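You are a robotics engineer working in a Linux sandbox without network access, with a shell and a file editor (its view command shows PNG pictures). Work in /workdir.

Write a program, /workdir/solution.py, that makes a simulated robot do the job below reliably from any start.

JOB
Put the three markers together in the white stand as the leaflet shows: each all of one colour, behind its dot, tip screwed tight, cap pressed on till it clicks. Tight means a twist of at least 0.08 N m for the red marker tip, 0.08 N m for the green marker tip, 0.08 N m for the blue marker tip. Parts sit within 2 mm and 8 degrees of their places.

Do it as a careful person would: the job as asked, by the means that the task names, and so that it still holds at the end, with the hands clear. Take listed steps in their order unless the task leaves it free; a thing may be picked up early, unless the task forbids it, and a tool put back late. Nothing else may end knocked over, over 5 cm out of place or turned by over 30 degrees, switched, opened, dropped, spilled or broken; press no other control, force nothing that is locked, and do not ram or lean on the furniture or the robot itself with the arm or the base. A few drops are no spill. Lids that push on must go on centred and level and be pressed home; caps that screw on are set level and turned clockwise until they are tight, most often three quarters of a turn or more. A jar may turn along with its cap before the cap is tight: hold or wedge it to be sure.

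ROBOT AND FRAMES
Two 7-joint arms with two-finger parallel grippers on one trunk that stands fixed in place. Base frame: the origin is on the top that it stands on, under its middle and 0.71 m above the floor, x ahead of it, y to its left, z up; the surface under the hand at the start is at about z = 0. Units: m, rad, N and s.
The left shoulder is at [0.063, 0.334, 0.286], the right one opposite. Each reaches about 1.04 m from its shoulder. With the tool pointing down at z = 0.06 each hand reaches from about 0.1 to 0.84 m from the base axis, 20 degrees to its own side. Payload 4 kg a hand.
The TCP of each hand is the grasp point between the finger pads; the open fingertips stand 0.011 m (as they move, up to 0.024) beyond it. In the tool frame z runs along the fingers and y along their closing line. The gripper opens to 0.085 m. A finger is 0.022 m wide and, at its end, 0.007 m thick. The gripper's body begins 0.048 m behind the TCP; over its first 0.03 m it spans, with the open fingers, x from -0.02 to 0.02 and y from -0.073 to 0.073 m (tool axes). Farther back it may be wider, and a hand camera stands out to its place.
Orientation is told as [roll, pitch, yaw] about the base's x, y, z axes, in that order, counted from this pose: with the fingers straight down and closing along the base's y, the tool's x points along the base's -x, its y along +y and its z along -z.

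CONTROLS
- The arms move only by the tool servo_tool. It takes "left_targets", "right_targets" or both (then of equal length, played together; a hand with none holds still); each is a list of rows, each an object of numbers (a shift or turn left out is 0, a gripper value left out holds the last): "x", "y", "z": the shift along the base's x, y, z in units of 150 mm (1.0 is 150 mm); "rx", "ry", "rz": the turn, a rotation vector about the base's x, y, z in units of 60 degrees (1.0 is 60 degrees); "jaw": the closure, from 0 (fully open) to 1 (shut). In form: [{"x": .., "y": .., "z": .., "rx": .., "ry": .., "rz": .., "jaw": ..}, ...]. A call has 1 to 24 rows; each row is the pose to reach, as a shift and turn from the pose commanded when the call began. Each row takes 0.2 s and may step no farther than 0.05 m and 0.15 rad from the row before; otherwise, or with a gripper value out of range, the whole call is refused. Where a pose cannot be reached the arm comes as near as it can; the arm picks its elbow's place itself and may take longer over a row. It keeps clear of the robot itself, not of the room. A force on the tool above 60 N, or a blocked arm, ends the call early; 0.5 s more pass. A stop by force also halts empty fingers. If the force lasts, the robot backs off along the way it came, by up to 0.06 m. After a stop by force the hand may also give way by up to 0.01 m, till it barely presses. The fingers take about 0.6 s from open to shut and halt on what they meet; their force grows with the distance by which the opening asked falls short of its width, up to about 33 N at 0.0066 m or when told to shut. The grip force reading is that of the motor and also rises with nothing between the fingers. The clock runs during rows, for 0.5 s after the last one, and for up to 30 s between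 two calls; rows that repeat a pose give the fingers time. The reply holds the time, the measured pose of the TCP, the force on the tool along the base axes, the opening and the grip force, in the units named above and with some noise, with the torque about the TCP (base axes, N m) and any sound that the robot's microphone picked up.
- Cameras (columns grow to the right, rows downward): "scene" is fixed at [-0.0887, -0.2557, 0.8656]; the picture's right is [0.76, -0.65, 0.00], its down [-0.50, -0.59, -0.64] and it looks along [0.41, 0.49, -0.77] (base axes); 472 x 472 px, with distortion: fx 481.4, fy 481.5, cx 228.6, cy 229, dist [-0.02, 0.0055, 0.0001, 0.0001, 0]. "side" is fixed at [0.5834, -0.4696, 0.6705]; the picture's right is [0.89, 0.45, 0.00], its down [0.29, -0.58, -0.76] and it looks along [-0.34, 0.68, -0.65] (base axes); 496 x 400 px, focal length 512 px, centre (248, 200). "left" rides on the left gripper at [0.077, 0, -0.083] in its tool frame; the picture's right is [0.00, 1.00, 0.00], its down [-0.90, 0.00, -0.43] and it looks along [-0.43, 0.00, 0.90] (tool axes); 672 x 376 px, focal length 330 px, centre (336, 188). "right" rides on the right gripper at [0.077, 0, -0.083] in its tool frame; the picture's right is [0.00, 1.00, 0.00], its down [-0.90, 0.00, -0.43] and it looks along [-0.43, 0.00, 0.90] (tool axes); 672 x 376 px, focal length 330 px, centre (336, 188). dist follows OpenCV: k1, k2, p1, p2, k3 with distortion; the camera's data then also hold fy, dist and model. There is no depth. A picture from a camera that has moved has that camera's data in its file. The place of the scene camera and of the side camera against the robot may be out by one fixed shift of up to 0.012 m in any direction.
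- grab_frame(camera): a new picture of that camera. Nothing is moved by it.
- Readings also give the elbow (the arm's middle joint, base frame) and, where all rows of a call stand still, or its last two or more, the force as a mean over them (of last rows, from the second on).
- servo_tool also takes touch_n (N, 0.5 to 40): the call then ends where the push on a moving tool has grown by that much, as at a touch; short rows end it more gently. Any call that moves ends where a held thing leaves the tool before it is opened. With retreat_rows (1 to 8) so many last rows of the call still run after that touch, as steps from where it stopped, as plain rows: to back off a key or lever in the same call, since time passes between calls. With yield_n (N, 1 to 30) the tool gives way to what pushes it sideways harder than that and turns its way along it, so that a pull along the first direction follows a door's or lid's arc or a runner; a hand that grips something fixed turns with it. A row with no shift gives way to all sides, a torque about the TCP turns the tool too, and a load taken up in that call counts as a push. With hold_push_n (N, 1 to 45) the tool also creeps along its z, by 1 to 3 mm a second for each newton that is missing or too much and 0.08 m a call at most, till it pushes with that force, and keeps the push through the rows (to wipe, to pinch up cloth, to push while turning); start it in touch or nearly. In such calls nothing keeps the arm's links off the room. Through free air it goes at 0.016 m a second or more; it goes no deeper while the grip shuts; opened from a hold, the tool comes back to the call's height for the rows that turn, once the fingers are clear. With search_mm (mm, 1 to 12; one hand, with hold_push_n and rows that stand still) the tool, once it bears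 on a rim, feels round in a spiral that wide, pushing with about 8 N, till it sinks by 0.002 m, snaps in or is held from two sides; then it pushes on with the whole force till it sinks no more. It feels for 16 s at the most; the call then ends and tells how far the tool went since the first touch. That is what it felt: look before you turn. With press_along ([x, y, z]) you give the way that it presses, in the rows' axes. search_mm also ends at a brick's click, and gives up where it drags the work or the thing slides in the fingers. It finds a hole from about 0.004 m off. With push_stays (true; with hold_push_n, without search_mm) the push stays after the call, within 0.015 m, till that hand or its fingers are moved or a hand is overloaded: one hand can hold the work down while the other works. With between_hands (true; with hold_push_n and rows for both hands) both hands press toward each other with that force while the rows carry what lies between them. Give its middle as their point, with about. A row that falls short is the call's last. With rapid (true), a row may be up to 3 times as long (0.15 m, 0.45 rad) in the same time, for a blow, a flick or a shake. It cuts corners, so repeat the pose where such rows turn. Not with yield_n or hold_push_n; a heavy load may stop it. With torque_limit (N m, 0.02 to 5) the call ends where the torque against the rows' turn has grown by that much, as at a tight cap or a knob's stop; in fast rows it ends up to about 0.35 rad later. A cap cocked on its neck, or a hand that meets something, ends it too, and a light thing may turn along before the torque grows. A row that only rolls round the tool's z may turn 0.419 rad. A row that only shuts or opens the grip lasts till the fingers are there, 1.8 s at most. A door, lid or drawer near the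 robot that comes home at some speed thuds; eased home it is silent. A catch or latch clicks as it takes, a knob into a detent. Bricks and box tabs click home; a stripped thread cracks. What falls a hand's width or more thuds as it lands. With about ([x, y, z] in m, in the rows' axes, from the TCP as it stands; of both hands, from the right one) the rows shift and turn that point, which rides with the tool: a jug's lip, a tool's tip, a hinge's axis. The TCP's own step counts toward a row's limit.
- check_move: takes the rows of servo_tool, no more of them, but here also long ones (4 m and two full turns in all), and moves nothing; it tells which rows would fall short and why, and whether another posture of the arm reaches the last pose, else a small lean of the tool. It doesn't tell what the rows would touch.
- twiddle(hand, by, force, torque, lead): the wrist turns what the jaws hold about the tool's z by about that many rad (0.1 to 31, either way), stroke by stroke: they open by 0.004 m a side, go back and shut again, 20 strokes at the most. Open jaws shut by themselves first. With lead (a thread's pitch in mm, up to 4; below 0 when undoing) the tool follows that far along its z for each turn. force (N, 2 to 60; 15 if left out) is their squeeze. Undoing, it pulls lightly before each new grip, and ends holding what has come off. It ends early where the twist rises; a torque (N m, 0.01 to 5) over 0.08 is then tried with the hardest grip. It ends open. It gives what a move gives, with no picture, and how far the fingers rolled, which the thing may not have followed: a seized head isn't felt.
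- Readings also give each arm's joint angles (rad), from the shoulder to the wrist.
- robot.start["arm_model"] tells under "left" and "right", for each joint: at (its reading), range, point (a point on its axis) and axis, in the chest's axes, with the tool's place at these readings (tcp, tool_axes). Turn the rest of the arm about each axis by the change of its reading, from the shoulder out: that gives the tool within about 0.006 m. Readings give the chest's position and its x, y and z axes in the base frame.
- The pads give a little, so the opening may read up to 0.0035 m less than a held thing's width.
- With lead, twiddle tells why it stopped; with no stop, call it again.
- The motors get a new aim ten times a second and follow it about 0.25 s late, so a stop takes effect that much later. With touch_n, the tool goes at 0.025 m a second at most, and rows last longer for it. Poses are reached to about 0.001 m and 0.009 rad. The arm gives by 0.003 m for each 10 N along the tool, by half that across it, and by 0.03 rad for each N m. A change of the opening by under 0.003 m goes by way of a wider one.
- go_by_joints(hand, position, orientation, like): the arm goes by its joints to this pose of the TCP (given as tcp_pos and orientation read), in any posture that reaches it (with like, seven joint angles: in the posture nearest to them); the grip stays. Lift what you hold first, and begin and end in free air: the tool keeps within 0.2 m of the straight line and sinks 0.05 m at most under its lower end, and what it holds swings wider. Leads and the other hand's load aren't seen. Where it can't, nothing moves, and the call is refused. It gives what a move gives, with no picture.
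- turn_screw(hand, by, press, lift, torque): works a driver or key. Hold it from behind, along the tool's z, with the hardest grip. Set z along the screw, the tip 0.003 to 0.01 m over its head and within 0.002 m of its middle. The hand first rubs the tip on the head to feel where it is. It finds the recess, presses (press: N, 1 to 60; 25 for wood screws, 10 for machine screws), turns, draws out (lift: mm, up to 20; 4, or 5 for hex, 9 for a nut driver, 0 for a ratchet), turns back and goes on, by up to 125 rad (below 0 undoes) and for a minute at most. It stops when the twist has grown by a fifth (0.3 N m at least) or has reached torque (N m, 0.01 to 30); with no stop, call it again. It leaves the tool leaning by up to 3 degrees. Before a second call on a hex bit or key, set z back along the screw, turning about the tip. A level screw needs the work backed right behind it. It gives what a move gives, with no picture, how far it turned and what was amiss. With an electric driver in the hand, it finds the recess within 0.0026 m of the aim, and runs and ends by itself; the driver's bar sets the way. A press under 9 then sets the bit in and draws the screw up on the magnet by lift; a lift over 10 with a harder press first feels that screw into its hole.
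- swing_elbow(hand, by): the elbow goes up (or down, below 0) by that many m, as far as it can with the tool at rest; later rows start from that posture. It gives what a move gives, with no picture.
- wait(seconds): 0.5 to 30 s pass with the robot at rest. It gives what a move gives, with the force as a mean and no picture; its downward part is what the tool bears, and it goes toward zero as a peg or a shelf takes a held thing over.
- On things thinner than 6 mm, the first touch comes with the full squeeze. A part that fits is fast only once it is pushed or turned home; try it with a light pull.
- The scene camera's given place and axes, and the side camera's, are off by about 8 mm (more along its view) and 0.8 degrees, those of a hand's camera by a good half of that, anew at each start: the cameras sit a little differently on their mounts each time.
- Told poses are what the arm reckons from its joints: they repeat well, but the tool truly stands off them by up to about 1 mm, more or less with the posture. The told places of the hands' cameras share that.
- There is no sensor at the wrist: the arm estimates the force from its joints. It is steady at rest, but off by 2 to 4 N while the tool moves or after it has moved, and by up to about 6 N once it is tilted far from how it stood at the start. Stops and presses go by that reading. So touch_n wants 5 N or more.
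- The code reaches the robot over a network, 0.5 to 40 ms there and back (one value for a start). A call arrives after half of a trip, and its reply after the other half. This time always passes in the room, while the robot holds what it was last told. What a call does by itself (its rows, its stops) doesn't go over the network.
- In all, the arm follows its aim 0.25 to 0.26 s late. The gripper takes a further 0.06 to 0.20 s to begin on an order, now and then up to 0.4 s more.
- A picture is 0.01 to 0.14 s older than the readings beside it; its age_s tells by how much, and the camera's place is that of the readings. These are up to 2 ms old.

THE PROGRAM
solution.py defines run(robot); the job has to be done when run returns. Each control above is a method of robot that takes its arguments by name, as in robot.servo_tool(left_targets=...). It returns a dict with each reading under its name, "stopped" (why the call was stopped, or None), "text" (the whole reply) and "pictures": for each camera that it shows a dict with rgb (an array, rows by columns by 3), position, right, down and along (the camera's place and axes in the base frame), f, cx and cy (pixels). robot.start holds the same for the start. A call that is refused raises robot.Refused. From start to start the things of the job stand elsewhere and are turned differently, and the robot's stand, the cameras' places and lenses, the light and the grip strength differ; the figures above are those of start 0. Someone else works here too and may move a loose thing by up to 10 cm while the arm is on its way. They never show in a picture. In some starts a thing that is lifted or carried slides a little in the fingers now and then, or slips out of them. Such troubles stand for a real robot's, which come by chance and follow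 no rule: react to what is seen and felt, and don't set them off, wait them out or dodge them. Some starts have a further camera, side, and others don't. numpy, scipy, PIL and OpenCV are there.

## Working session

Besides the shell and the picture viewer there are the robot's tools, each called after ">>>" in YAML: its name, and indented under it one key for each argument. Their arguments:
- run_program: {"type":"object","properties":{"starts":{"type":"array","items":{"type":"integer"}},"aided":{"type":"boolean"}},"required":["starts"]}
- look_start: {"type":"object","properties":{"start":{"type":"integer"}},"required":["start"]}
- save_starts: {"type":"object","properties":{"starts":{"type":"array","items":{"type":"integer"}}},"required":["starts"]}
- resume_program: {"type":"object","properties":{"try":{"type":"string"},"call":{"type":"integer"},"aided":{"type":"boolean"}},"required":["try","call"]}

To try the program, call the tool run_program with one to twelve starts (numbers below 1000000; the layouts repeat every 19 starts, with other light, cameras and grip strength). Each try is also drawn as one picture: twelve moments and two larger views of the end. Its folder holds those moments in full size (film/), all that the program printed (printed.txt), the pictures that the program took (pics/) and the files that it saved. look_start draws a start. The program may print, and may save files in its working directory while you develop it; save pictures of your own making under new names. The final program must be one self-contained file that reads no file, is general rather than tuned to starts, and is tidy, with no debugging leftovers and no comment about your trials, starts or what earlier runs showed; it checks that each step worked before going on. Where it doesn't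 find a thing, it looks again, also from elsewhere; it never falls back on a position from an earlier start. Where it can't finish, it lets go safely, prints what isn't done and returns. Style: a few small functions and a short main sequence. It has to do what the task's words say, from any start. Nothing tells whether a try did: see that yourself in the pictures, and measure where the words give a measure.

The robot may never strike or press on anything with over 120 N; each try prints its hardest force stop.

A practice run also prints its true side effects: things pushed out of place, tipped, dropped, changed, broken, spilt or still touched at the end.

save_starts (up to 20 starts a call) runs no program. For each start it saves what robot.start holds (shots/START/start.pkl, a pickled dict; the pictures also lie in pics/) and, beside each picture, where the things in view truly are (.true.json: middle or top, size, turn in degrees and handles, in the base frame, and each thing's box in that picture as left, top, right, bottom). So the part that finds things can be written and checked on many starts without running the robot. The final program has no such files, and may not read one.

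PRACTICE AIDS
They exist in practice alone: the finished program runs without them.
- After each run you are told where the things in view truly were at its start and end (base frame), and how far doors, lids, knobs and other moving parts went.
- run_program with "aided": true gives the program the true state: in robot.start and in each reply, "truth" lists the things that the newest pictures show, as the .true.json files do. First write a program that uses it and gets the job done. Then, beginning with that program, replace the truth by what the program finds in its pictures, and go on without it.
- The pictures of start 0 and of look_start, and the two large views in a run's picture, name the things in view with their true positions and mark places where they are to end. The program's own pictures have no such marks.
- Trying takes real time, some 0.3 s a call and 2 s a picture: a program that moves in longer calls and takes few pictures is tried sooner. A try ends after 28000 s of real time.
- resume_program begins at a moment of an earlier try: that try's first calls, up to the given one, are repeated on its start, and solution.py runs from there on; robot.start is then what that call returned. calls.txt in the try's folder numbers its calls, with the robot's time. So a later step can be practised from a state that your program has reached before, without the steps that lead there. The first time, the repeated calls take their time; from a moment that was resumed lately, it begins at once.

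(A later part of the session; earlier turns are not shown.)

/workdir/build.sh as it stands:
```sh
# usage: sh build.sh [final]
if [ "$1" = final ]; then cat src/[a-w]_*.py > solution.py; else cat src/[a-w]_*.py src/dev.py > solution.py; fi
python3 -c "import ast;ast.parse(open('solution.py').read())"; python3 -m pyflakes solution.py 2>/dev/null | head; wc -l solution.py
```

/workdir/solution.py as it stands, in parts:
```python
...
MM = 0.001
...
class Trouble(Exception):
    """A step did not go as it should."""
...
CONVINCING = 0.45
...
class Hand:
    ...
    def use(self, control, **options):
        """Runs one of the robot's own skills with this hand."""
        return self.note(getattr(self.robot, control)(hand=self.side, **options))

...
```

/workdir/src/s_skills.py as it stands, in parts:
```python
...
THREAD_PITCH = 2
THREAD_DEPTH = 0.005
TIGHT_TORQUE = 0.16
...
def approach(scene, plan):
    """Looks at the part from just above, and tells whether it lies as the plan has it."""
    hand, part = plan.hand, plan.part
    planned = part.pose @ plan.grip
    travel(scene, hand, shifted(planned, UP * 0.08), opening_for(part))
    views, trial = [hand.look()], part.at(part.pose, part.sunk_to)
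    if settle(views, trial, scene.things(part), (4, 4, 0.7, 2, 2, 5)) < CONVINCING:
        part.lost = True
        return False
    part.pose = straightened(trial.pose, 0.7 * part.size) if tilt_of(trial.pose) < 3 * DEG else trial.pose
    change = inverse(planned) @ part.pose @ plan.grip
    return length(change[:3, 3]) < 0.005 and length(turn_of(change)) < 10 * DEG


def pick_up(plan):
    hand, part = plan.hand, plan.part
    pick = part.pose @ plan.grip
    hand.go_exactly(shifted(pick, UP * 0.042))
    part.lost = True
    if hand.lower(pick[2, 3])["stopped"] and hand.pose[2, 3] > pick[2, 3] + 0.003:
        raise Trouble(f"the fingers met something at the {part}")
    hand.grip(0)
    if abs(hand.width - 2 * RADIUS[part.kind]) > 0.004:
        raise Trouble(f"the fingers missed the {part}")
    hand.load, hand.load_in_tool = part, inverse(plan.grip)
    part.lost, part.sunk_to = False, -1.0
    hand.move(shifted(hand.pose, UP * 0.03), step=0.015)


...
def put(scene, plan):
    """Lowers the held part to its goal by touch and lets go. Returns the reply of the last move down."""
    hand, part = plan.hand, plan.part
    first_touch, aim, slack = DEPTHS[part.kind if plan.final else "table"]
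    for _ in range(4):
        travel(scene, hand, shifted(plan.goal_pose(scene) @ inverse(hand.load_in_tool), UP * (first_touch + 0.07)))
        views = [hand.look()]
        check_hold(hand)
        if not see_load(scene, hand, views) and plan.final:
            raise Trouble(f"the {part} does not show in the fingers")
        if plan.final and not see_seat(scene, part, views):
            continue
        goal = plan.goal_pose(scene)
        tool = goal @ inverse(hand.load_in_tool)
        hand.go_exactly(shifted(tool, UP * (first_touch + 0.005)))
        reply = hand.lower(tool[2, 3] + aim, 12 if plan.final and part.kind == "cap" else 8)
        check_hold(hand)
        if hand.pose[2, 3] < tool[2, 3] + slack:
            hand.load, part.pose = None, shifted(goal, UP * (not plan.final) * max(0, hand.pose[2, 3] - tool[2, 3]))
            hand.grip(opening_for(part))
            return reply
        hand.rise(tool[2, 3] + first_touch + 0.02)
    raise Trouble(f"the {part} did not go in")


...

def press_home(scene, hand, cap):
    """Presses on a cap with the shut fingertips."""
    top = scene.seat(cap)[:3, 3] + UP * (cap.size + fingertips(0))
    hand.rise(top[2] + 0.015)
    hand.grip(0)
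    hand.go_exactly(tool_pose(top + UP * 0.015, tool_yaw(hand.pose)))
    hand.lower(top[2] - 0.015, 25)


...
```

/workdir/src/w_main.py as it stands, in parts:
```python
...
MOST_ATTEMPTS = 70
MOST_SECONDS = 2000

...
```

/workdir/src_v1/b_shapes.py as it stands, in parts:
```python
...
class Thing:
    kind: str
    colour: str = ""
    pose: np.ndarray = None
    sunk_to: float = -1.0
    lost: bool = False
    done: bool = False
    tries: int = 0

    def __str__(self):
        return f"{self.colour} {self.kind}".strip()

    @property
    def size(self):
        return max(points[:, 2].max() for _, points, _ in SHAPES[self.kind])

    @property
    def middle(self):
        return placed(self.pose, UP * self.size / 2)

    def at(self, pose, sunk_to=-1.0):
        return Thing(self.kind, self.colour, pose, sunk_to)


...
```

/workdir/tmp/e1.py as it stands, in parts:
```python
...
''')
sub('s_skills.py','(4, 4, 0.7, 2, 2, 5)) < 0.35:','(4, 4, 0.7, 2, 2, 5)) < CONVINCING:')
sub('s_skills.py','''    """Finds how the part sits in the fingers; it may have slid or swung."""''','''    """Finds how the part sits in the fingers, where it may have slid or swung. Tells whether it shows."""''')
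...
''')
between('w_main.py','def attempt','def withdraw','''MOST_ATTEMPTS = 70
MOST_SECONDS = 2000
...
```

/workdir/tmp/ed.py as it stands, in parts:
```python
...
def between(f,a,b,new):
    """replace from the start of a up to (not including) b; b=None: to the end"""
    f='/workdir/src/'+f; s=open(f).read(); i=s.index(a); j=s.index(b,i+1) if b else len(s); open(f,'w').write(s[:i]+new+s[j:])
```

View /workdir/tmp/a.png

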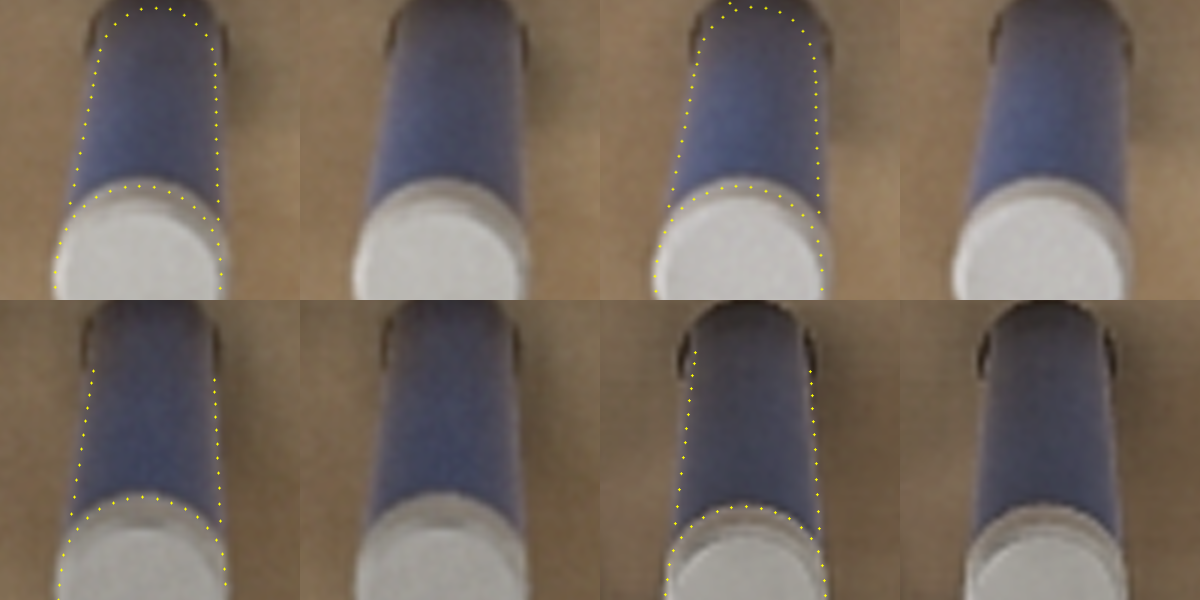

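```bash
cd /workdir; cat > tmp/e2.py <<'E'
from tmp.ed import *
sub('s_skills.py','(4, 4, 0.7, 2, 2, 5)) < CONVINCING:','(4, 4, 0.7, 2, 2, 5)) < 0.3:')
sub('b_shapes.py','    tries: int = 0\n','    tries: int = 0\n    screwed: float = 0.0\n')
sub('s_skills.py','part.lost, part.sunk_to = False, -1.0','part.lost, part.sunk_to, part.screwed = False, -1.0, 0.0')
between('s_skills.py','    for _ in range(4):\n        reply = hand.use("twiddle"','def press_home','''    for _ in range(4):
        reply = hand.use("twiddle", by=25, force=15, lead=THREAD_PITCH, torque=TIGHT_TORQUE)
        tip.screwed += reply["fingers rolled"]
        if "torque" in (reply["stopped"] or "") and reply["fingers rolled"] < 0.4:
            break
    else:
        raise Trouble(f"the {tip} did not get tight")
    if tip.screwed < 0.7 * THREAD_DEPTH / (THREAD_PITCH * MM) * 2 * np.pi:
        hand.use("twiddle", by=-tip.screwed - 2, force=15, lead=-THREAD_PITCH)
        tip.screwed = 0.0
        raise Trouble(f"the {tip} jammed on its thread")


''')
sub('w_main.py','MOST_SECONDS = 2000','MOST_SECONDS = 1300')
E
./py tmp/e2.py && sh build.sh && python3 - <<'E'
import ast,builtins
src=open('/workdir/solution.py').read(); t=ast.parse(src)
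defined={n.name for n in ast.walk(t) if isinstance(n,(ast.FunctionDef,ast.ClassDef))}|{n.id for n in ast.walk(t) if isinstance(n,ast.Name) and isinstance(n.ctx,ast.Store)}|{a.arg for n in ast.walk(t) if isinstance(n,ast.arguments) for a in n.args+n.kwonlyargs+[x for x in (n.vararg,n.kwarg) if x]}|{(a.asname or a.name) for n in ast.walk(t) if isinstance(n,(ast.Import,ast.ImportFrom)) for a in n.names}|{n.name for n in ast.walk(t) if isinstance(n,ast.ExceptHandler)}
print({n.id for n in ast.walk(t) if isinstance(n,ast.Name)}-defined-set(dir(builtins)))
E
python3 -c "
import solution"
```

```text
1510 solution.py
set()
```

>>> run_program:
  starts: [1,2,3,4,5,6,7,8,10,12,13,14]
  aided: true

```text
start 1: the program ran to its end; ended at 800 s after 378 calls; force stops 0; side effects: none; picture: runs/012_start1/film.png
truly, at the start (base frame, m): marker stand middle [0.293, -0.012, 0.029], turned -93.0 degrees; red marker barrel middle [0.464, 0.228, 0.013], turned -105.0 degrees; red ink cartridge middle [0.373, 0.015, 0.049], turned -93.0 degrees; green marker barrel middle [0.516, 0.099, 0.049], turned 159.0 degrees; green ink cartridge middle [0.44, 0.011, 0.049], turned -93.0 degrees; blue marker barrel middle [0.294, 0.162, 0.049], turned -54.0 degrees; blue ink cartridge middle [0.369, -0.049, 0.049], turned -93.0 degrees; red marker tip middle [0.365, -0.113, 0.038], turned -93.0 degrees; red marker cap middle [0.221, 0.024, 0.035], turned -93.0 degrees; green marker tip middle [0.217, -0.04, 0.038], turned -93.0 degrees; green marker cap middle [0.376, 0.079, 0.035], turned -93.0 degrees; blue marker tip middle [0.237, 0.107, 0.04], turned -179.0 degrees; blue marker cap middle [0.213, -0.104, 0.035], turned -93.0 degrees; phone stand middle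 [0.452, -0.223, 0.037], turned -114.0 degrees; scribble pad middle [0.275, -0.285, 0.005], turned -94.0 degrees; flask lid middle [0.767, -0.138, 0.147], turned -90.0 degrees
truly, at the end (base frame, m): marker stand middle [0.293, -0.012, 0.029], turned -93.0 degrees; red marker barrel middle [0.302, 0.046, 0.073], turned -93.0 degrees; red ink cartridge middle [0.303, 0.045, 0.088], turned -105.0 degrees; green marker barrel middle [0.299, -0.013, 0.073], turned -95.0 degrees; green ink cartridge middle [0.298, -0.012, 0.088], turned -115.0 degrees; blue marker barrel middle [0.295, -0.071, 0.073], turned -93.0 degrees; blue ink cartridge middle [0.295, -0.071, 0.088], turned -110.0 degrees; red marker tip middle [0.302, 0.046, 0.136], turned 44.0 degrees; red marker cap middle [0.302, 0.046, 0.149], turned -114.0 degrees; green marker tip middle [0.299, -0.013, 0.136], turned 89.0 degrees; green marker cap middle [0.299, -0.013, 0.149], turned -130.0 degrees; blue marker tip middle [0.295, -0.071, 0.136], turned -35.0 degrees; blue marker cap middle [0.295, -0.071, 0.149], turned -21.0 degrees; pen holder middle [0.477, 0.575, 0.051], turned -84.0 degrees; thick black marker middle [0.332, 0.503, 0.008], turned -97.0 degrees; grey rollerball pen middle [0.334, 0.565, 0.005], turned -92.0 degrees
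truly, parts that move: right table drawer slides from 0 (shut) to 280 (open) mm: 0 at the start, 0 to 0 on the way, 0 at the end
All three markers are put together.
time 800.5 views 63 tries [2, 1, 1, 1, 1, 1, 1, 1, 1, 1, 1, 1]

start 2: the program ran to its end; ended at 800 s after 355 calls; force stops 0; side effects: none; picture: runs/012_start2/film.png
truly, at the start (base frame, m): marker stand middle [0.299, 0.01, 0.029], turned -90.0 degrees; red marker barrel middle [0.336, -0.149, 0.049], turned -177.0 degrees; red ink cartridge middle [0.377, 0.042, 0.049], turned -90.0 degrees; green marker barrel middle [0.515, 0.16, 0.049], turned 32.0 degrees; green ink cartridge middle [0.445, 0.042, 0.049], turned -90.0 degrees; blue marker barrel middle [0.446, -0.086, 0.059], turned 91.0 degrees; blue ink cartridge middle [0.377, -0.022, 0.049], turned -90.0 degrees; red marker tip middle [0.364, -0.104, 0.04], turned -100.0 degrees; red marker cap middle [0.225, 0.042, 0.035], turned -90.0 degrees; green marker tip middle [0.225, -0.022, 0.038], turned -90.0 degrees; green marker cap middle [0.377, 0.106, 0.035], turned -90.0 degrees; blue marker tip middle [0.225, 0.106, 0.038], turned -90.0 degrees; blue marker cap middle [0.225, -0.086, 0.035], turned -90.0 degrees; frosted gel pen cap middle [0.369, 0.187, 0.004], turned -102.0 degrees; thick marker cap middle [0.342, 0.213, 0.007], turned -125.0 degrees; peach gel pen cap middle [0.357, 0.244, 0.005], turned -170.0 degrees
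truly, at the end (base frame, m): marker stand middle [0.299, 0.01, 0.029], turned -90.0 degrees; red marker barrel middle [0.305, 0.068, 0.073], turned -92.0 degrees; red ink cartridge middle [0.305, 0.068, 0.088], turned -110.0 degrees; green marker barrel middle [0.305, 0.01, 0.073], turned -92.0 degrees; green ink cartridge middle [0.305, 0.01, 0.088], turned -110.0 degrees; blue marker barrel middle [0.305, -0.048, 0.073], turned -91.0 degrees; blue ink cartridge middle [0.305, -0.048, 0.088], turned -94.0 degrees; red marker tip middle [0.305, 0.068, 0.136], turned -57.0 degrees; red marker cap middle [0.305, 0.068, 0.149], turned -121.0 degrees; green marker tip middle [0.305, 0.01, 0.136], turned 75.0 degrees; green marker cap middle [0.305, 0.01, 0.149], turned -119.0 degrees; blue marker tip middle [0.305, -0.048, 0.136], turned 93.0 degrees; blue marker cap middle [0.305, -0.048, 0.149], turned -95.0 degrees; pen holder middle [0.477, 0.576, 0.051], turned -83.0 degrees; thick black marker middle [0.332, 0.503, 0.008], turned -97.0 degrees; olive gel pen middle [0.333, 0.529, 0.004], turned -94.0 degrees
All three markers are put together.
time 799.6 views 60 tries [1, 1, 1, 1, 1, 1, 1, 1, 1, 1, 1, 1]

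start 3: the program did not end by itself; ended at 89 s after 91 calls; force stops 0; side effects: none; picture: runs/012_start3/film.png
truly, at the start (base frame, m): marker stand middle [0.299, 0.01, 0.029], turned -90.0 degrees; red marker barrel middle [0.204, -0.107, 0.029], turned -165.0 degrees; red ink cartridge middle [0.377, 0.042, 0.049], turned -90.0 degrees; green marker barrel middle [0.502, 0.148, 0.049], turned -173.0 degrees; green ink cartridge middle [0.445, 0.042, 0.049], turned -90.0 degrees; blue marker barrel middle [0.221, 0.164, 0.049], turned 59.0 degrees; blue ink cartridge middle [0.377, -0.022, 0.049], turned -90.0 degrees; red marker tip middle [0.377, -0.086, 0.038], turned -90.0 degrees; red marker cap middle [0.218, 0.043, 0.036], turned -90.0 degrees; green marker tip middle [0.225, -0.022, 0.038], turned -90.0 degrees; green marker cap middle [0.377, 0.106, 0.035], turned -90.0 degrees; blue marker tip middle [0.225, 0.106, 0.038], turned -90.0 degrees; blue marker cap middle [0.235, -0.062, 0.029], turned -15.0 degrees; frosted gel pen cap middle [0.369, 0.187, 0.004], turned -102.0 degrees; thick marker cap middle [0.342, 0.212, 0.007], turned -125.0 degrees; peach gel pen cap middle [0.357, 0.244, 0.005], turned -170.0 degrees
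truly, at the end (base frame, m): marker stand middle [0.299, 0.01, 0.029], turned -90.0 degrees; red marker barrel middle [0.204, -0.107, 0.029], turned -165.0 degrees; red ink cartridge middle [0.377, 0.042, 0.049], turned -90.0 degrees; green marker barrel middle [0.502, 0.148, 0.049], turned -173.0 degrees; green ink cartridge middle [0.445, 0.042, 0.049], turned -90.0 degrees; blue marker barrel middle [0.221, 0.164, 0.049], turned 59.0 degrees; blue ink cartridge middle [0.377, -0.022, 0.049], turned -90.0 degrees; red marker tip middle [0.377, -0.086, 0.038], turned -90.0 degrees; red marker cap middle [0.218, 0.043, 0.036], turned -90.0 degrees; green marker tip middle [0.225, -0.022, 0.038], turned -90.0 degrees; green marker cap middle [0.377, 0.106, 0.035], turned -90.0 degrees; blue marker tip middle [0.225, 0.106, 0.038], turned -90.0 degrees; blue marker cap middle [0.235, -0.062, 0.029], turned -15.0 degrees; marker work board middle [0.335, 0.01, 0.008], turned -90.0 degrees; frosted gel pen cap middle [0.369, 0.187, 0.004], turned -102.0 degrees; rollerball cap middle [0.304, 0.208, 0.005], turned 12.0 degrees

start 4: the program ran to its end; ended at 776 s after 360 calls; force stops 0; side effects: none; picture: runs/012_start4/film.png
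truly, at the start (base frame, m): marker stand middle [0.299, 0.11, 0.029], turned -90.0 degrees; red marker barrel middle [0.515, 0.092, 0.049], turned 92.0 degrees; red ink cartridge middle [0.377, 0.142, 0.049], turned -90.0 degrees; green marker barrel middle [0.227, -0.045, 0.049], turned 61.0 degrees; green ink cartridge middle [0.445, 0.142, 0.049], turned -90.0 degrees; blue marker barrel middle [0.348, -0.043, 0.049], turned -4.0 degrees; blue ink cartridge middle [0.377, 0.078, 0.049], turned -90.0 degrees; red marker tip middle [0.396, 0.026, 0.04], turned -88.0 degrees; red marker cap middle [0.225, 0.142, 0.035], turned -90.0 degrees; green marker tip middle [0.222, 0.097, 0.04], turned -115.0 degrees; green marker cap middle [0.391, 0.221, 0.037], turned 134.0 degrees; blue marker tip middle [0.225, 0.206, 0.038], turned -90.0 degrees; blue marker cap middle [0.225, 0.014, 0.035], turned -90.0 degrees; phone stand middle [0.452, -0.123, 0.037], turned -114.0 degrees; marker leaflet middle [0.683, 0.27, 0.133], turned -92.0 degrees; olive gel pen cap middle [0.45, 0.264, 0.004], turned 81.0 degrees
truly, at the end (base frame, m): marker stand middle [0.299, 0.11, 0.029], turned -90.0 degrees; red marker barrel middle [0.305, 0.168, 0.073], turned -88.0 degrees; red ink cartridge middle [0.305, 0.168, 0.088], turned -82.0 degrees; green marker barrel middle [0.305, 0.11, 0.073], turned -90.0 degrees; green ink cartridge middle [0.305, 0.111, 0.088], turned -109.0 degrees; blue marker barrel middle [0.305, 0.052, 0.073], turned -89.0 degrees; blue ink cartridge middle [0.305, 0.053, 0.088], turned -89.0 degrees; red marker tip middle [0.305, 0.168, 0.136], turned 96.0 degrees; red marker cap middle [0.305, 0.168, 0.149], turned -102.0 degrees; green marker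 tip middle [0.305, 0.11, 0.136], turned 104.0 degrees; green marker cap middle [0.305, 0.11, 0.149], turned 103.0 degrees; blue marker tip middle [0.305, 0.052, 0.136], turned 87.0 degrees; blue marker cap middle [0.305, 0.052, 0.149], turned -118.0 degrees; black sign pen middle [0.357, 0.539, 0.005], turned -99.0 degrees; grey twin-tip pen middle [0.337, 0.556, 0.004], turned -100.0 degrees; peach gel pen middle [0.346, 0.565, 0.005], turned -99.0 degrees
truly, parts that move: right table drawer slides from 0 (shut) to 280 (open) mm: 0 at the start, 0 to 0 on the way, 0 at the end
All three markers are put together.
time 776.1 views 60 tries [1, 1, 1, 1, 1, 1, 1, 1, 1, 1, 1, 1]

start 5: the program ran to its end; ended at 927 s after 448 calls; force stops 0; side effects: none; picture: runs/012_start5/film.png
truly, at the start (base frame, m): marker stand middle [0.287, -0.09, 0.029], turned -94.0 degrees; red marker barrel middle [0.326, -0.236, 0.049], turned 99.0 degrees; red ink cartridge middle [0.377, -0.058, 0.049], turned -90.0 degrees; green marker barrel middle [0.529, -0.053, 0.013], turned 66.0 degrees; green ink cartridge middle [0.445, -0.058, 0.049], turned -90.0 degrees; blue marker barrel middle [0.508, 0.031, 0.013], turned -135.0 degrees; blue ink cartridge middle [0.377, -0.122, 0.049], turned -90.0 degrees; red marker tip middle [0.377, -0.186, 0.038], turned -90.0 degrees; red marker cap middle [0.225, -0.058, 0.035], turned -90.0 degrees; green marker tip middle [0.225, -0.122, 0.038], turned -90.0 degrees; green marker cap middle [0.377, 0.006, 0.035], turned -90.0 degrees; blue marker tip middle [0.225, 0.006, 0.038], turned -90.0 degrees; blue marker cap middle [0.225, -0.186, 0.035], turned -90.0 degrees; marker leaflet middle [0.654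, 0.092, 0.133], turned -91.0 degrees; phone stand middle [0.452, -0.323, 0.037], turned -114.0 degrees; olive gel pen cap middle [0.446, 0.067, 0.004], turned 86.0 degrees
truly, at the end (base frame, m): marker stand middle [0.287, -0.09, 0.029], turned -94.0 degrees; red marker barrel middle [0.297, -0.033, 0.073], turned -94.0 degrees; red ink cartridge middle [0.297, -0.033, 0.088], turned -99.0 degrees; green marker barrel middle [0.293, -0.091, 0.073], turned -93.0 degrees; green ink cartridge middle [0.293, -0.091, 0.088], turned -99.0 degrees; blue marker barrel middle [0.289, -0.149, 0.073], turned -93.0 degrees; blue ink cartridge middle [0.289, -0.149, 0.088], turned -92.0 degrees; red marker tip middle [0.297, -0.033, 0.136], turned 96.0 degrees; red marker cap middle [0.297, -0.033, 0.149], turned 8.0 degrees; green marker tip middle [0.293, -0.091, 0.136], turned 122.0 degrees; green marker cap middle [0.293, -0.091, 0.149], turned -122.0 degrees; blue marker tip middle [0.289, -0.149, 0.136], turned 106.0 degrees; blue marker cap middle [0.289, -0.149, 0.149], turned -110.0 degrees; pen holder middle [0.477, 0.475, 0.051], turned -84.0 degrees; olive gel pen middle [0.333, 0.429, 0.004], turned -94.0 degrees; wooden pen tray middle [0.285, -0.65, 0.012], turned 0.0 degrees
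All three markers are put together.
time 927.1 views 70 tries [1, 4, 3, 1, 1, 1, 1, 1, 1, 1, 1, 1]

start 6: the program ran to its end; ended at 850 s after 422 calls; force stops 0; side effects: none; picture: runs/012_start6/film.png
truly, at the start (base frame, m): marker stand middle [0.293, 0.002, 0.029], turned -91.0 degrees; red marker barrel middle [0.502, 0.109, 0.049], turned -65.0 degrees; red ink cartridge middle [0.371, 0.032, 0.049], turned -91.0 degrees; green marker barrel middle [0.279, 0.182, 0.049], turned 79.0 degrees; green ink cartridge middle [0.439, 0.03, 0.049], turned -91.0 degrees; blue marker barrel middle [0.328, 0.161, 0.049], turned 23.0 degrees; blue ink cartridge middle [0.37, -0.032, 0.049], turned -91.0 degrees; red marker tip middle [0.369, -0.096, 0.038], turned -91.0 degrees; red marker cap middle [0.21, 0.025, 0.037], turned 114.0 degrees; green marker tip middle [0.218, -0.029, 0.038], turned -91.0 degrees; green marker cap middle [0.373, 0.096, 0.035], turned -91.0 degrees; blue marker tip middle [0.221, 0.099, 0.038], turned -91.0 degrees; blue marker cap middle [0.225, -0.108, 0.037], turned -167.0 degrees; phone stand middle [0.452, -0.223, 0.037], turned -114.0 degrees; marker work board middle [0.329, 0.001, 0.008], turned -91.0 degrees; frosted gel pen cap middle [0.369, 0.187, 0.004], turned -102.0 degrees
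truly, at the end (base frame, m): marker stand middle [0.293, 0.002, 0.029], turned -91.0 degrees; red marker barrel middle [0.3, 0.059, 0.073], turned -93.0 degrees; red ink cartridge middle [0.301, 0.059, 0.088], turned -91.0 degrees; green marker barrel middle [0.299, 0.002, 0.073], turned -91.0 degrees; green ink cartridge middle [0.299, 0.002, 0.088], turned -106.0 degrees; blue marker barrel middle [0.297, -0.056, 0.073], turned -91.0 degrees; blue ink cartridge middle [0.298, -0.056, 0.088], turned -98.0 degrees; red marker tip middle [0.3, 0.059, 0.136], turned 115.0 degrees; red marker cap middle [0.3, 0.059, 0.149], turned 71.0 degrees; green marker tip middle [0.299, 0.002, 0.136], turned 51.0 degrees; green marker cap middle [0.299, 0.002, 0.149], turned -121.0 degrees; blue marker tip middle [0.297, -0.056, 0.136], turned 49.0 degrees; blue marker cap middle [0.297, -0.056, 0.149], turned 179.0 degrees; pen holder middle [0.477, 0.575, 0.051], turned -84.0 degrees; thick black marker middle [0.332, 0.503, 0.008], turned -97.0 degrees; olive gel pen middle [0.333, 0.529, 0.004], turned -94.0 degrees
truly, parts that move: right table drawer slides from 0 (shut) to 280 (open) mm: 0 at the start, 0 to 0 on the way, 0 at the end
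the blue barrel did not go in
All three markers are put together.
time 850.0 views 66 tries [1, 1, 2, 1, 1, 1, 1, 1, 1, 1, 1, 1]

start 7: the program ran to its end; ended at 814 s after 359 calls; force stops 0; side effects: none; picture: runs/012_start7/film.png
truly, at the start (base frame, m): marker stand middle [0.299, 0.01, 0.029], turned -90.0 degrees; red marker barrel middle [0.51, 0.048, 0.049], turned 53.0 degrees; red ink cartridge middle [0.377, 0.042, 0.049], turned -90.0 degrees; green marker barrel middle [0.511, -0.078, 0.049], turned -65.0 degrees; green ink cartridge middle [0.445, 0.042, 0.049], turned -90.0 degrees; blue marker barrel middle [0.514, -0.008, 0.049], turned 59.0 degrees; blue ink cartridge middle [0.377, -0.022, 0.049], turned -90.0 degrees; red marker tip middle [0.377, -0.086, 0.038], turned -90.0 degrees; red marker cap middle [0.209, 0.036, 0.037], turned 1.0 degrees; green marker tip middle [0.225, -0.022, 0.038], turned -90.0 degrees; green marker cap middle [0.377, 0.106, 0.035], turned -90.0 degrees; blue marker tip middle [0.225, 0.106, 0.038], turned -90.0 degrees; blue marker cap middle [0.206, -0.081, 0.037], turned -123.0 degrees; olive gel pen cap middle [0.45, 0.164, 0.004], turned 81.0 degrees; phone stand middle [0.452, -0.223, 0.037], turned -114.0 degrees; frosted gel pen cap middle [0.369, 0.187, 0.004], turned -102.0 degrees
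truly, at the end (base frame, m): marker stand middle [0.299, 0.01, 0.029], turned -90.0 degrees; red marker barrel middle [0.305, 0.068, 0.073], turned -91.0 degrees; red ink cartridge middle [0.306, 0.067, 0.088], turned -109.0 degrees; green marker barrel middle [0.305, 0.01, 0.073], turned -90.0 degrees; green ink cartridge middle [0.305, 0.01, 0.088], turned -106.0 degrees; blue marker barrel middle [0.305, -0.048, 0.073], turned -90.0 degrees; blue ink cartridge middle [0.305, -0.049, 0.088], turned -97.0 degrees; red marker tip middle [0.305, 0.068, 0.136], turned 112.0 degrees; red marker cap middle [0.305, 0.068, 0.149], turned -20.0 degrees; green marker tip middle [0.305, 0.01, 0.136], turned 73.0 degrees; green marker cap middle [0.305, 0.01, 0.149], turned -122.0 degrees; blue marker tip middle [0.305, -0.048, 0.136], turned 91.0 degrees; blue marker cap middle [0.305, -0.048, 0.149], turned -105.0 degrees; pen holder middle [0.477, 0.575, 0.051], turned -84.0 degrees; thick black marker middle [0.332, 0.503, 0.008], turned -97.0 degrees; grey rollerball pen middle [0.334, 0.565, 0.005], turned -92.0 degrees
All three markers are put together.
time 813.9 views 60 tries [1, 1, 1, 1, 1, 1, 1, 1, 1, 1, 1, 1]

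start 8: the program did not end by itself; ended at 87 s after 90 calls; force stops 0; side effects: none; picture: runs/012_start8/film.png
truly, at the start (base frame, m): marker stand middle [0.299, 0.11, 0.029], turned -90.0 degrees; red marker barrel middle [0.298, -0.071, 0.049], turned -149.0 degrees; red ink cartridge middle [0.377, 0.142, 0.049], turned -90.0 degrees; green marker barrel middle [0.505, 0.006, 0.049], turned 143.0 degrees; green ink cartridge middle [0.445, 0.142, 0.049], turned -90.0 degrees; blue marker barrel middle [0.512, 0.095, 0.049], turned -94.0 degrees; blue ink cartridge middle [0.377, 0.078, 0.049], turned -90.0 degrees; red marker tip middle [0.377, 0.014, 0.038], turned -90.0 degrees; red marker cap middle [0.214, 0.155, 0.037], turned -144.0 degrees; green marker tip middle [0.225, 0.078, 0.038], turned -90.0 degrees; green marker cap middle [0.361, 0.213, 0.029], turned -102.0 degrees; blue marker tip middle [0.216, 0.206, 0.04], turned -121.0 degrees; blue marker cap middle [0.225, 0.014, 0.035], turned -90.0 degrees; marker leaflet middle [0.658, 0.249, 0.133], turned -90.0 degrees; olive gel pen cap middle [0.45, 0.264, 0.004], turned 81.0 degrees; frosted gel pen cap middle [0.369, 0.287, 0.004], turned -102.0 degrees
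truly, at the end (base frame, m): marker stand middle [0.299, 0.11, 0.029], turned -90.0 degrees; red marker barrel middle [0.298, -0.071, 0.049], turned -149.0 degrees; red ink cartridge middle [0.377, 0.142, 0.049], turned -90.0 degrees; green marker barrel middle [0.505, 0.006, 0.049], turned 143.0 degrees; green ink cartridge middle [0.445, 0.142, 0.049], turned -90.0 degrees; blue marker barrel middle [0.512, 0.095, 0.049], turned -94.0 degrees; blue ink cartridge middle [0.377, 0.078, 0.049], turned -90.0 degrees; red marker tip middle [0.377, 0.014, 0.038], turned -90.0 degrees; red marker cap middle [0.214, 0.155, 0.037], turned -144.0 degrees; green marker tip middle [0.225, 0.078, 0.038], turned -90.0 degrees; green marker cap middle [0.361, 0.213, 0.029], turned -102.0 degrees; blue marker tip middle [0.216, 0.206, 0.04], turned -121.0 degrees; blue marker cap middle [0.225, 0.014, 0.035], turned -90.0 degrees; marker work board middle [0.335, 0.11, 0.008], turned -90.0 degrees; frosted gel pen cap middle [0.369, 0.287, 0.004], turned -102.0 degrees; rollerball cap middle [0.304, 0.308, 0.005], turned 12.0 degrees

start 10: the program ran to its end; ended at 764 s after 358 calls; force stops 0; side effects: none; picture: runs/012_start10/film.png
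truly, at the start (base frame, m): marker stand middle [0.299, -0.09, 0.029], turned -90.0 degrees; red marker barrel middle [0.286, 0.073, 0.049], turned -75.0 degrees; red ink cartridge middle [0.377, -0.058, 0.049], turned -90.0 degrees; green marker barrel middle [0.377, -0.265, 0.049], turned 54.0 degrees; green ink cartridge middle [0.445, -0.058, 0.049], turned -90.0 degrees; blue marker barrel middle [0.43, -0.237, 0.049], turned -103.0 degrees; blue ink cartridge middle [0.377, -0.122, 0.049], turned -90.0 degrees; red marker tip middle [0.377, -0.186, 0.038], turned -90.0 degrees; red marker cap middle [0.215, -0.069, 0.037], turned 34.0 degrees; green marker tip middle [0.225, -0.122, 0.038], turned -90.0 degrees; green marker cap middle [0.377, 0.006, 0.035], turned -90.0 degrees; blue marker tip middle [0.225, 0.006, 0.038], turned -90.0 degrees; blue marker cap middle [0.225, -0.186, 0.035], turned -90.0 degrees; marker leaflet middle [0.645, 0.063, 0.133], turned -88.0 degrees; scribble pad middle [0.275, -0.385, 0.005], turned -94.0 degrees; marker work board middle [0.335, -0.09, 0.008], turned -90.0 degrees
truly, at the end (base frame, m): marker stand middle [0.299, -0.09, 0.029], turned -90.0 degrees; red marker barrel middle [0.305, -0.032, 0.073], turned -90.0 degrees; red ink cartridge middle [0.305, -0.032, 0.088], turned -70.0 degrees; green marker barrel middle [0.305, -0.09, 0.073], turned -92.0 degrees; green ink cartridge middle [0.306, -0.09, 0.088], turned -72.0 degrees; blue marker barrel middle [0.305, -0.147, 0.073], turned -90.0 degrees; blue ink cartridge middle [0.305, -0.147, 0.088], turned -90.0 degrees; red marker tip middle [0.305, -0.032, 0.136], turned -151.0 degrees; red marker cap middle [0.305, -0.032, 0.149], turned 46.0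 degrees; green marker tip middle [0.305, -0.09, 0.136], turned 46.0 degrees; green marker cap middle [0.305, -0.09, 0.149], turned -104.0 degrees; blue marker tip middle [0.305, -0.147, 0.136], turned 75.0 degrees; blue marker cap middle [0.305, -0.147, 0.149], turned -16.0 degrees; pen holder middle [0.477, 0.475, 0.051], turned -84.0 degrees; grey rollerball pen middle [0.334, 0.465, 0.005], turned -92.0 degrees; olive gel pen middle [0.333, 0.429, 0.004], turned -94.0 degrees
truly, parts that move: right table drawer slides from 0 (shut) to 280 (open) mm: 0 at the start, 0 to 0 on the way, 0 at the end
All three markers are put together.
time 764.1 views 60 tries [1, 1, 1, 1, 1, 1, 1, 1, 1, 1, 1, 1]

start 12: the program ran to its end; ended at 822 s after 381 calls; force stops 0; side effects: none; picture: runs/012_start12/film.png
truly, at the start (base frame, m): marker stand middle [0.249, 0.11, 0.029], turned -90.0 degrees; red marker barrel middle [0.459, -0.026, 0.049], turned -67.0 degrees; red ink cartridge middle [0.327, 0.142, 0.049], turned -90.0 degrees; green marker barrel middle [0.401, 0.294, 0.049], turned -112.0 degrees; green ink cartridge middle [0.395, 0.142, 0.049], turned -90.0 degrees; blue marker barrel middle [0.336, 0.348, 0.013], turned -94.0 degrees; blue ink cartridge middle [0.327, 0.078, 0.049], turned -90.0 degrees; red marker tip middle [0.319, -0.001, 0.04], turned -129.0 degrees; red marker cap middle [0.17, 0.123, 0.037], turned 137.0 degrees; green marker tip middle [0.175, 0.078, 0.038], turned -90.0 degrees; green marker cap middle [0.316, 0.199, 0.037], turned 5.0 degrees; blue marker tip middle [0.175, 0.206, 0.038], turned -90.0 degrees; blue marker cap middle [0.175, 0.014, 0.035], turned -90.0 degrees; long grey twin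 marker cap middle [0.313, 0.427, 0.012], turned -88.0 degrees; blue gel pen cap middle [0.3, 0.415, 0.009], turned -89.0 degrees; long red twin marker cap middle [0.312, 0.434, 0.005], turned -88.0 degrees
truly, at the end (base frame, m): marker stand middle [0.249, 0.11, 0.029], turned -90.0 degrees; red marker barrel middle [0.255, 0.168, 0.073], turned -92.0 degrees; red ink cartridge middle [0.256, 0.168, 0.088], turned -79.0 degrees; green marker barrel middle [0.255, 0.11, 0.073], turned -91.0 degrees; green ink cartridge middle [0.255, 0.11, 0.088], turned -113.0 degrees; blue marker barrel middle [0.254, 0.052, 0.073], turned -90.0 degrees; blue ink cartridge middle [0.254, 0.053, 0.088], turned -110.0 degrees; red marker tip middle [0.255, 0.168, 0.136], turned 84.0 degrees; red marker cap middle [0.255, 0.168, 0.149], turned 136.0 degrees; green marker tip middle [0.255, 0.11, 0.136], turned 91.0 degrees; green marker cap middle [0.255, 0.11, 0.149], turned -42.0 degrees; blue marker tip middle [0.254, 0.052, 0.136], turned 74.0 degrees; blue marker cap middle [0.254, 0.052, 0.149], turned -31.0 degrees; black sign pen middle [0.307, 0.539, 0.005], turned -99.0 degrees; black double marker middle [0.317, 0.572, 0.005], turned -99.0 degrees; pen holder middle [0.427, 0.675, 0.051], turned -84.0 degrees
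All three markers are put together.
time 821.7 views 62 tries [1, 1, 2, 1, 1, 1, 1, 1, 1, 1, 1, 1]

start 13: the program ran to its end; ended at 878 s after 400 calls; force stops 0; side effects: none; picture: runs/012_start13/film.png
truly, at the start (base frame, m): marker stand middle [0.313, -0.076, 0.029], turned -90.0 degrees; red marker barrel middle [0.187, -0.22, 0.013], turned 130.0 degrees; red ink cartridge middle [0.391, -0.044, 0.049], turned -90.0 degrees; green marker barrel middle [0.395, -0.235, 0.049], turned 67.0 degrees; green ink cartridge middle [0.459, -0.044, 0.049], turned -90.0 degrees; blue marker barrel middle [0.217, 0.098, 0.049], turned 172.0 degrees; blue ink cartridge middle [0.391, -0.108, 0.049], turned -90.0 degrees; red marker tip middle [0.391, -0.172, 0.038], turned -90.0 degrees; red marker cap middle [0.225, -0.032, 0.037], turned -128.0 degrees; green marker tip middle [0.225, -0.088, 0.04], turned 72.0 degrees; green marker cap middle [0.391, 0.02, 0.035], turned -90.0 degrees; blue marker tip middle [0.239, 0.02, 0.038], turned -90.0 degrees; blue marker cap middle [0.239, -0.172, 0.035], turned -90.0 degrees; marker leaflet middle [0.66, 0.129, 0.133], turned -82.0 degrees; phone stand middle [0.452, -0.323, 0.037], turned -114.0 degrees; olive gel pen cap middle [0.45, 0.064, 0.004], turned 81.0 degrees
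truly, at the end (base frame, m): marker stand middle [0.313, -0.076, 0.029], turned -90.0 degrees; red marker barrel middle [0.319, -0.018, 0.073], turned -91.0 degrees; red ink cartridge middle [0.319, -0.018, 0.088], turned -94.0 degrees; green marker barrel middle [0.319, -0.076, 0.073], turned -90.0 degrees; green ink cartridge middle [0.319, -0.076, 0.088], turned -77.0 degrees; blue marker barrel middle [0.319, -0.134, 0.073], turned -91.0 degrees; blue ink cartridge middle [0.319, -0.134, 0.088], turned -95.0 degrees; red marker tip middle [0.319, -0.018, 0.136], turned -152.0 degrees; red marker cap middle [0.319, -0.018, 0.149], turned -121.0 degrees; green marker tip middle [0.319, -0.076, 0.136], turned -102.0 degrees; green marker cap middle [0.319, -0.076, 0.149], turned -109.0 degrees; blue marker tip middle [0.319, -0.134, 0.136], turned 107.0 degrees; blue marker cap middle [0.319, -0.134, 0.149], turned -19.0 degrees; pen holder middle [0.477, 0.476, 0.051], turned -83.0 degrees; grey rollerball pen middle [0.334, 0.465, 0.005], turned -92.0 degrees; olive gel pen middle [0.333, 0.429, 0.004], turned -94.0 degrees
truly, parts that move: right table drawer slides from 0 (shut) to 280 (open) mm: 0 at the start, 0 to 0 on the way, 0 at the end
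All three markers are put together.
time 877.8 views 64 tries [3, 1, 1, 1, 1, 1, 1, 1, 1, 1, 1, 1]

start 14: the program ran to its end; ended at 783 s after 355 calls; force stops 0; side effects: none; picture: runs/012_start14/film.png
truly, at the start (base frame, m): marker stand middle [0.299, 0.06, 0.029], turned -90.0 degrees; red marker barrel middle [0.507, 0.033, 0.049], turned -145.0 degrees; red ink cartridge middle [0.377, 0.092, 0.049], turned -90.0 degrees; green marker barrel middle [0.504, 0.197, 0.049], turned 70.0 degrees; green ink cartridge middle [0.445, 0.092, 0.049], turned -90.0 degrees; blue marker barrel middle [0.42, -0.09, 0.049], turned -79.0 degrees; blue ink cartridge middle [0.377, 0.028, 0.049], turned -90.0 degrees; red marker tip middle [0.364, -0.023, 0.04], turned 105.0 degrees; red marker cap middle [0.232, 0.079, 0.037], turned -47.0 degrees; green marker tip middle [0.225, 0.028, 0.038], turned -90.0 degrees; green marker cap middle [0.377, 0.156, 0.035], turned -90.0 degrees; blue marker tip middle [0.225, 0.156, 0.038], turned -90.0 degrees; blue marker cap middle [0.225, -0.036, 0.035], turned -90.0 degrees; long grey twin marker cap middle [0.363, 0.377, 0.012], turned -88.0 degrees; long red twin marker cap middle [0.362, 0.384, 0.005], turned -88.0 degrees; blue gel pen cap middle [0.35, 0.365, 0.009], turned -89.0 degrees
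truly, at the end (base frame, m): marker stand middle [0.299, 0.06, 0.029], turned -90.0 degrees; red marker barrel middle [0.305, 0.118, 0.073], turned -89.0 degrees; red ink cartridge middle [0.304, 0.117, 0.088], turned -108.0 degrees; green marker barrel middle [0.305, 0.059, 0.073], turned -90.0 degrees; green ink cartridge middle [0.305, 0.059, 0.088], turned -108.0 degrees; blue marker barrel middle [0.305, 0.002, 0.073], turned -89.0 degrees; blue ink cartridge middle [0.305, 0.002, 0.088], turned -108.0 degrees; red marker tip middle [0.305, 0.118, 0.136], turned 28.0 degrees; red marker cap middle [0.305, 0.118, 0.149], turned -138.0 degrees; green marker tip middle [0.305, 0.059, 0.136], turned 98.0 degrees; green marker cap middle [0.305, 0.059, 0.149], turned -126.0 degrees; blue marker tip middle [0.305, 0.002, 0.136], turned 81.0 degrees; blue marker cap middle [0.305, 0.002, 0.149], turned -122.0 degrees; thick black marker middle [0.332, 0.553, 0.008], turned -97.0 degrees; long double marker cap middle [0.302, 0.533, 0.006], turned 81.0 degrees; peach gel pen middle [0.346, 0.515, 0.005], turned -99.0 degrees
All three markers are put together.
time 783.0 views 60 tries [1, 1, 1, 1, 1, 1, 1, 1, 1, 1, 1, 1]
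```

```bash
cd /workdir; for s in 3 8; do ls runs/012_start$s; tail -c 1500 runs/012_start$s/printed.txt; tail -3 runs/012_start$s/log.txt | cut -c1-250; tail -3 runs/012_start$s/calls.txt | cut -c1-200; done
```

```text
calls.txt
film
film.png
log.txt
meta.pkl
pics
printed.txt
solution.py
      . view 26
      . mv r 87.6 [0.3064, 0.0008, 0.1502] [0, 0, 153] F [0.2, -1.9, 0.2] w 0.0852 j 1.0 0.4 0.1 1.9 -0.1 0.8 -1.3 ez 0.67  
      . view 27
89 87.6 s servo_tool
90 88.7 s wait
91 88.7 s grab_frame
calls.txt
film
film.png
log.txt
meta.pkl
pics
printed.txt
solution.py
      . view 26
      . mv r 85.9 [0.3057, 0.105, 0.1504] [0, 0, 161] F [-2.2, 1.8, -0.4] w 0.0852 j 1.1 0.6 0.1 1.6 -0.1 1.0 -1.3 ez 0.63  
      . view 27
88 85.9 s servo_tool
89 86.9 s wait
90 87.0 s grab_frame
```

```bash
cd /workdir; for s in 1 2 4 5 6 7 10 12 13 14; do echo "== $s $(grep survey runs/012_start$s/log.txt)"; grep -v "^      \." runs/012_start$s/log.txt | grep "!!\|False\|find_again\|LOST\|press_home" | cut -c1-230; done; grep -h "REFUSED\|out of reach\|fall short" runs/012_start*/log.txt | cut -c1-250 | head
```

```text
== 1   survey (51.2s) 
  best_plan (0.8s) red barrel try 0 cost 17.4 left final=False pick[0.4589 0.2082 0.0283] roll 244 lean 46 gz 0.028 put[0.4672 0.3415 0.0276] roll 272 lean 45 goaltilt 0
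== 2   survey (34.0s) 
== 4   survey (48.9s) 
== 5   survey (67.4s) 
  best_plan (1.7s) green barrel try 0 cost 24.2 right final=False pick[ 0.5103 -0.0972  0.0363] roll 240 lean 44 gz -0.000 put[0.475  0.1313 0.037 ] roll 239 lean 45 goaltilt 90
  best_plan (1.5s) green barrel try 1 cost 12.6 left final=False pick[0.475  0.1928 0.0264] roll 259 lean 45 gz 0.061 put[0.4634 0.1383 0.0614] roll 265 lean 45 goaltilt 0
  best_plan (0.9s) blue barrel try 0 cost 24.6 left final=False pick[0.4828 0.0562 0.0396] roll 169 lean 0 gz 0.012 put[0.4433 0.2683 0.041 ] roll 160 lean 0 goaltilt 90
  best_plan (0.8s) blue barrel try 1 cost 17.4 left final=False pick[0.4541 0.2621 0.0351] roll 166 lean 30 gz 0.025 put[0.4642 0.3012 0.0245] roll 285 lean 60 goaltilt 0
  approach (0.2s) False green barrel: at [484.2 151.1  48.6] tilt 0.0 yaw -53 | err [ 0.2 -0.9 -0.4] true tilt 0 yaw -54 lk 0.87
== 6   survey (49.3s) 
  !! put the blue barrel did not go in
  best_plan (0.1s) blue barrel try 1 cost 10.2 left final=False pick[ 0.2986 -0.0568  0.1668] roll 117 lean 0 gz 0.084 put[0.4748 0.3192 0.0839] roll 122 lean 0 goaltilt 0
== 7   survey (54.1s) 
== 10   survey (62.4s) 
== 12   survey (51.4s) 
  best_plan (1.0s) blue barrel try 0 cost 28.2 left final=False pick[0.3313 0.3284 0.0349] roll 225 lean 45 gz 0.028 put[ 0.491  -0.264   0.0279] roll 214 lean 45 goaltilt 0
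== 13   survey (30.8s) 
  best_plan (0.8s) red barrel try 0 cost 25.8 left final=False pick[ 0.2085 -0.2487  0.0402] roll 204 lean 1 gz 0.012 put[0.4933 0.1133 0.041 ] roll 147 lean 0 goaltilt 90
  best_plan (0.9s) red barrel try 1 cost 13.7 left final=False pick[0.4686 0.1561 0.0282] roll 118 lean 45 gz 0.061 put[0.475  0.1666 0.0614] roll 133 lean 45 goaltilt 0
== 14   survey (32.3s) 
```

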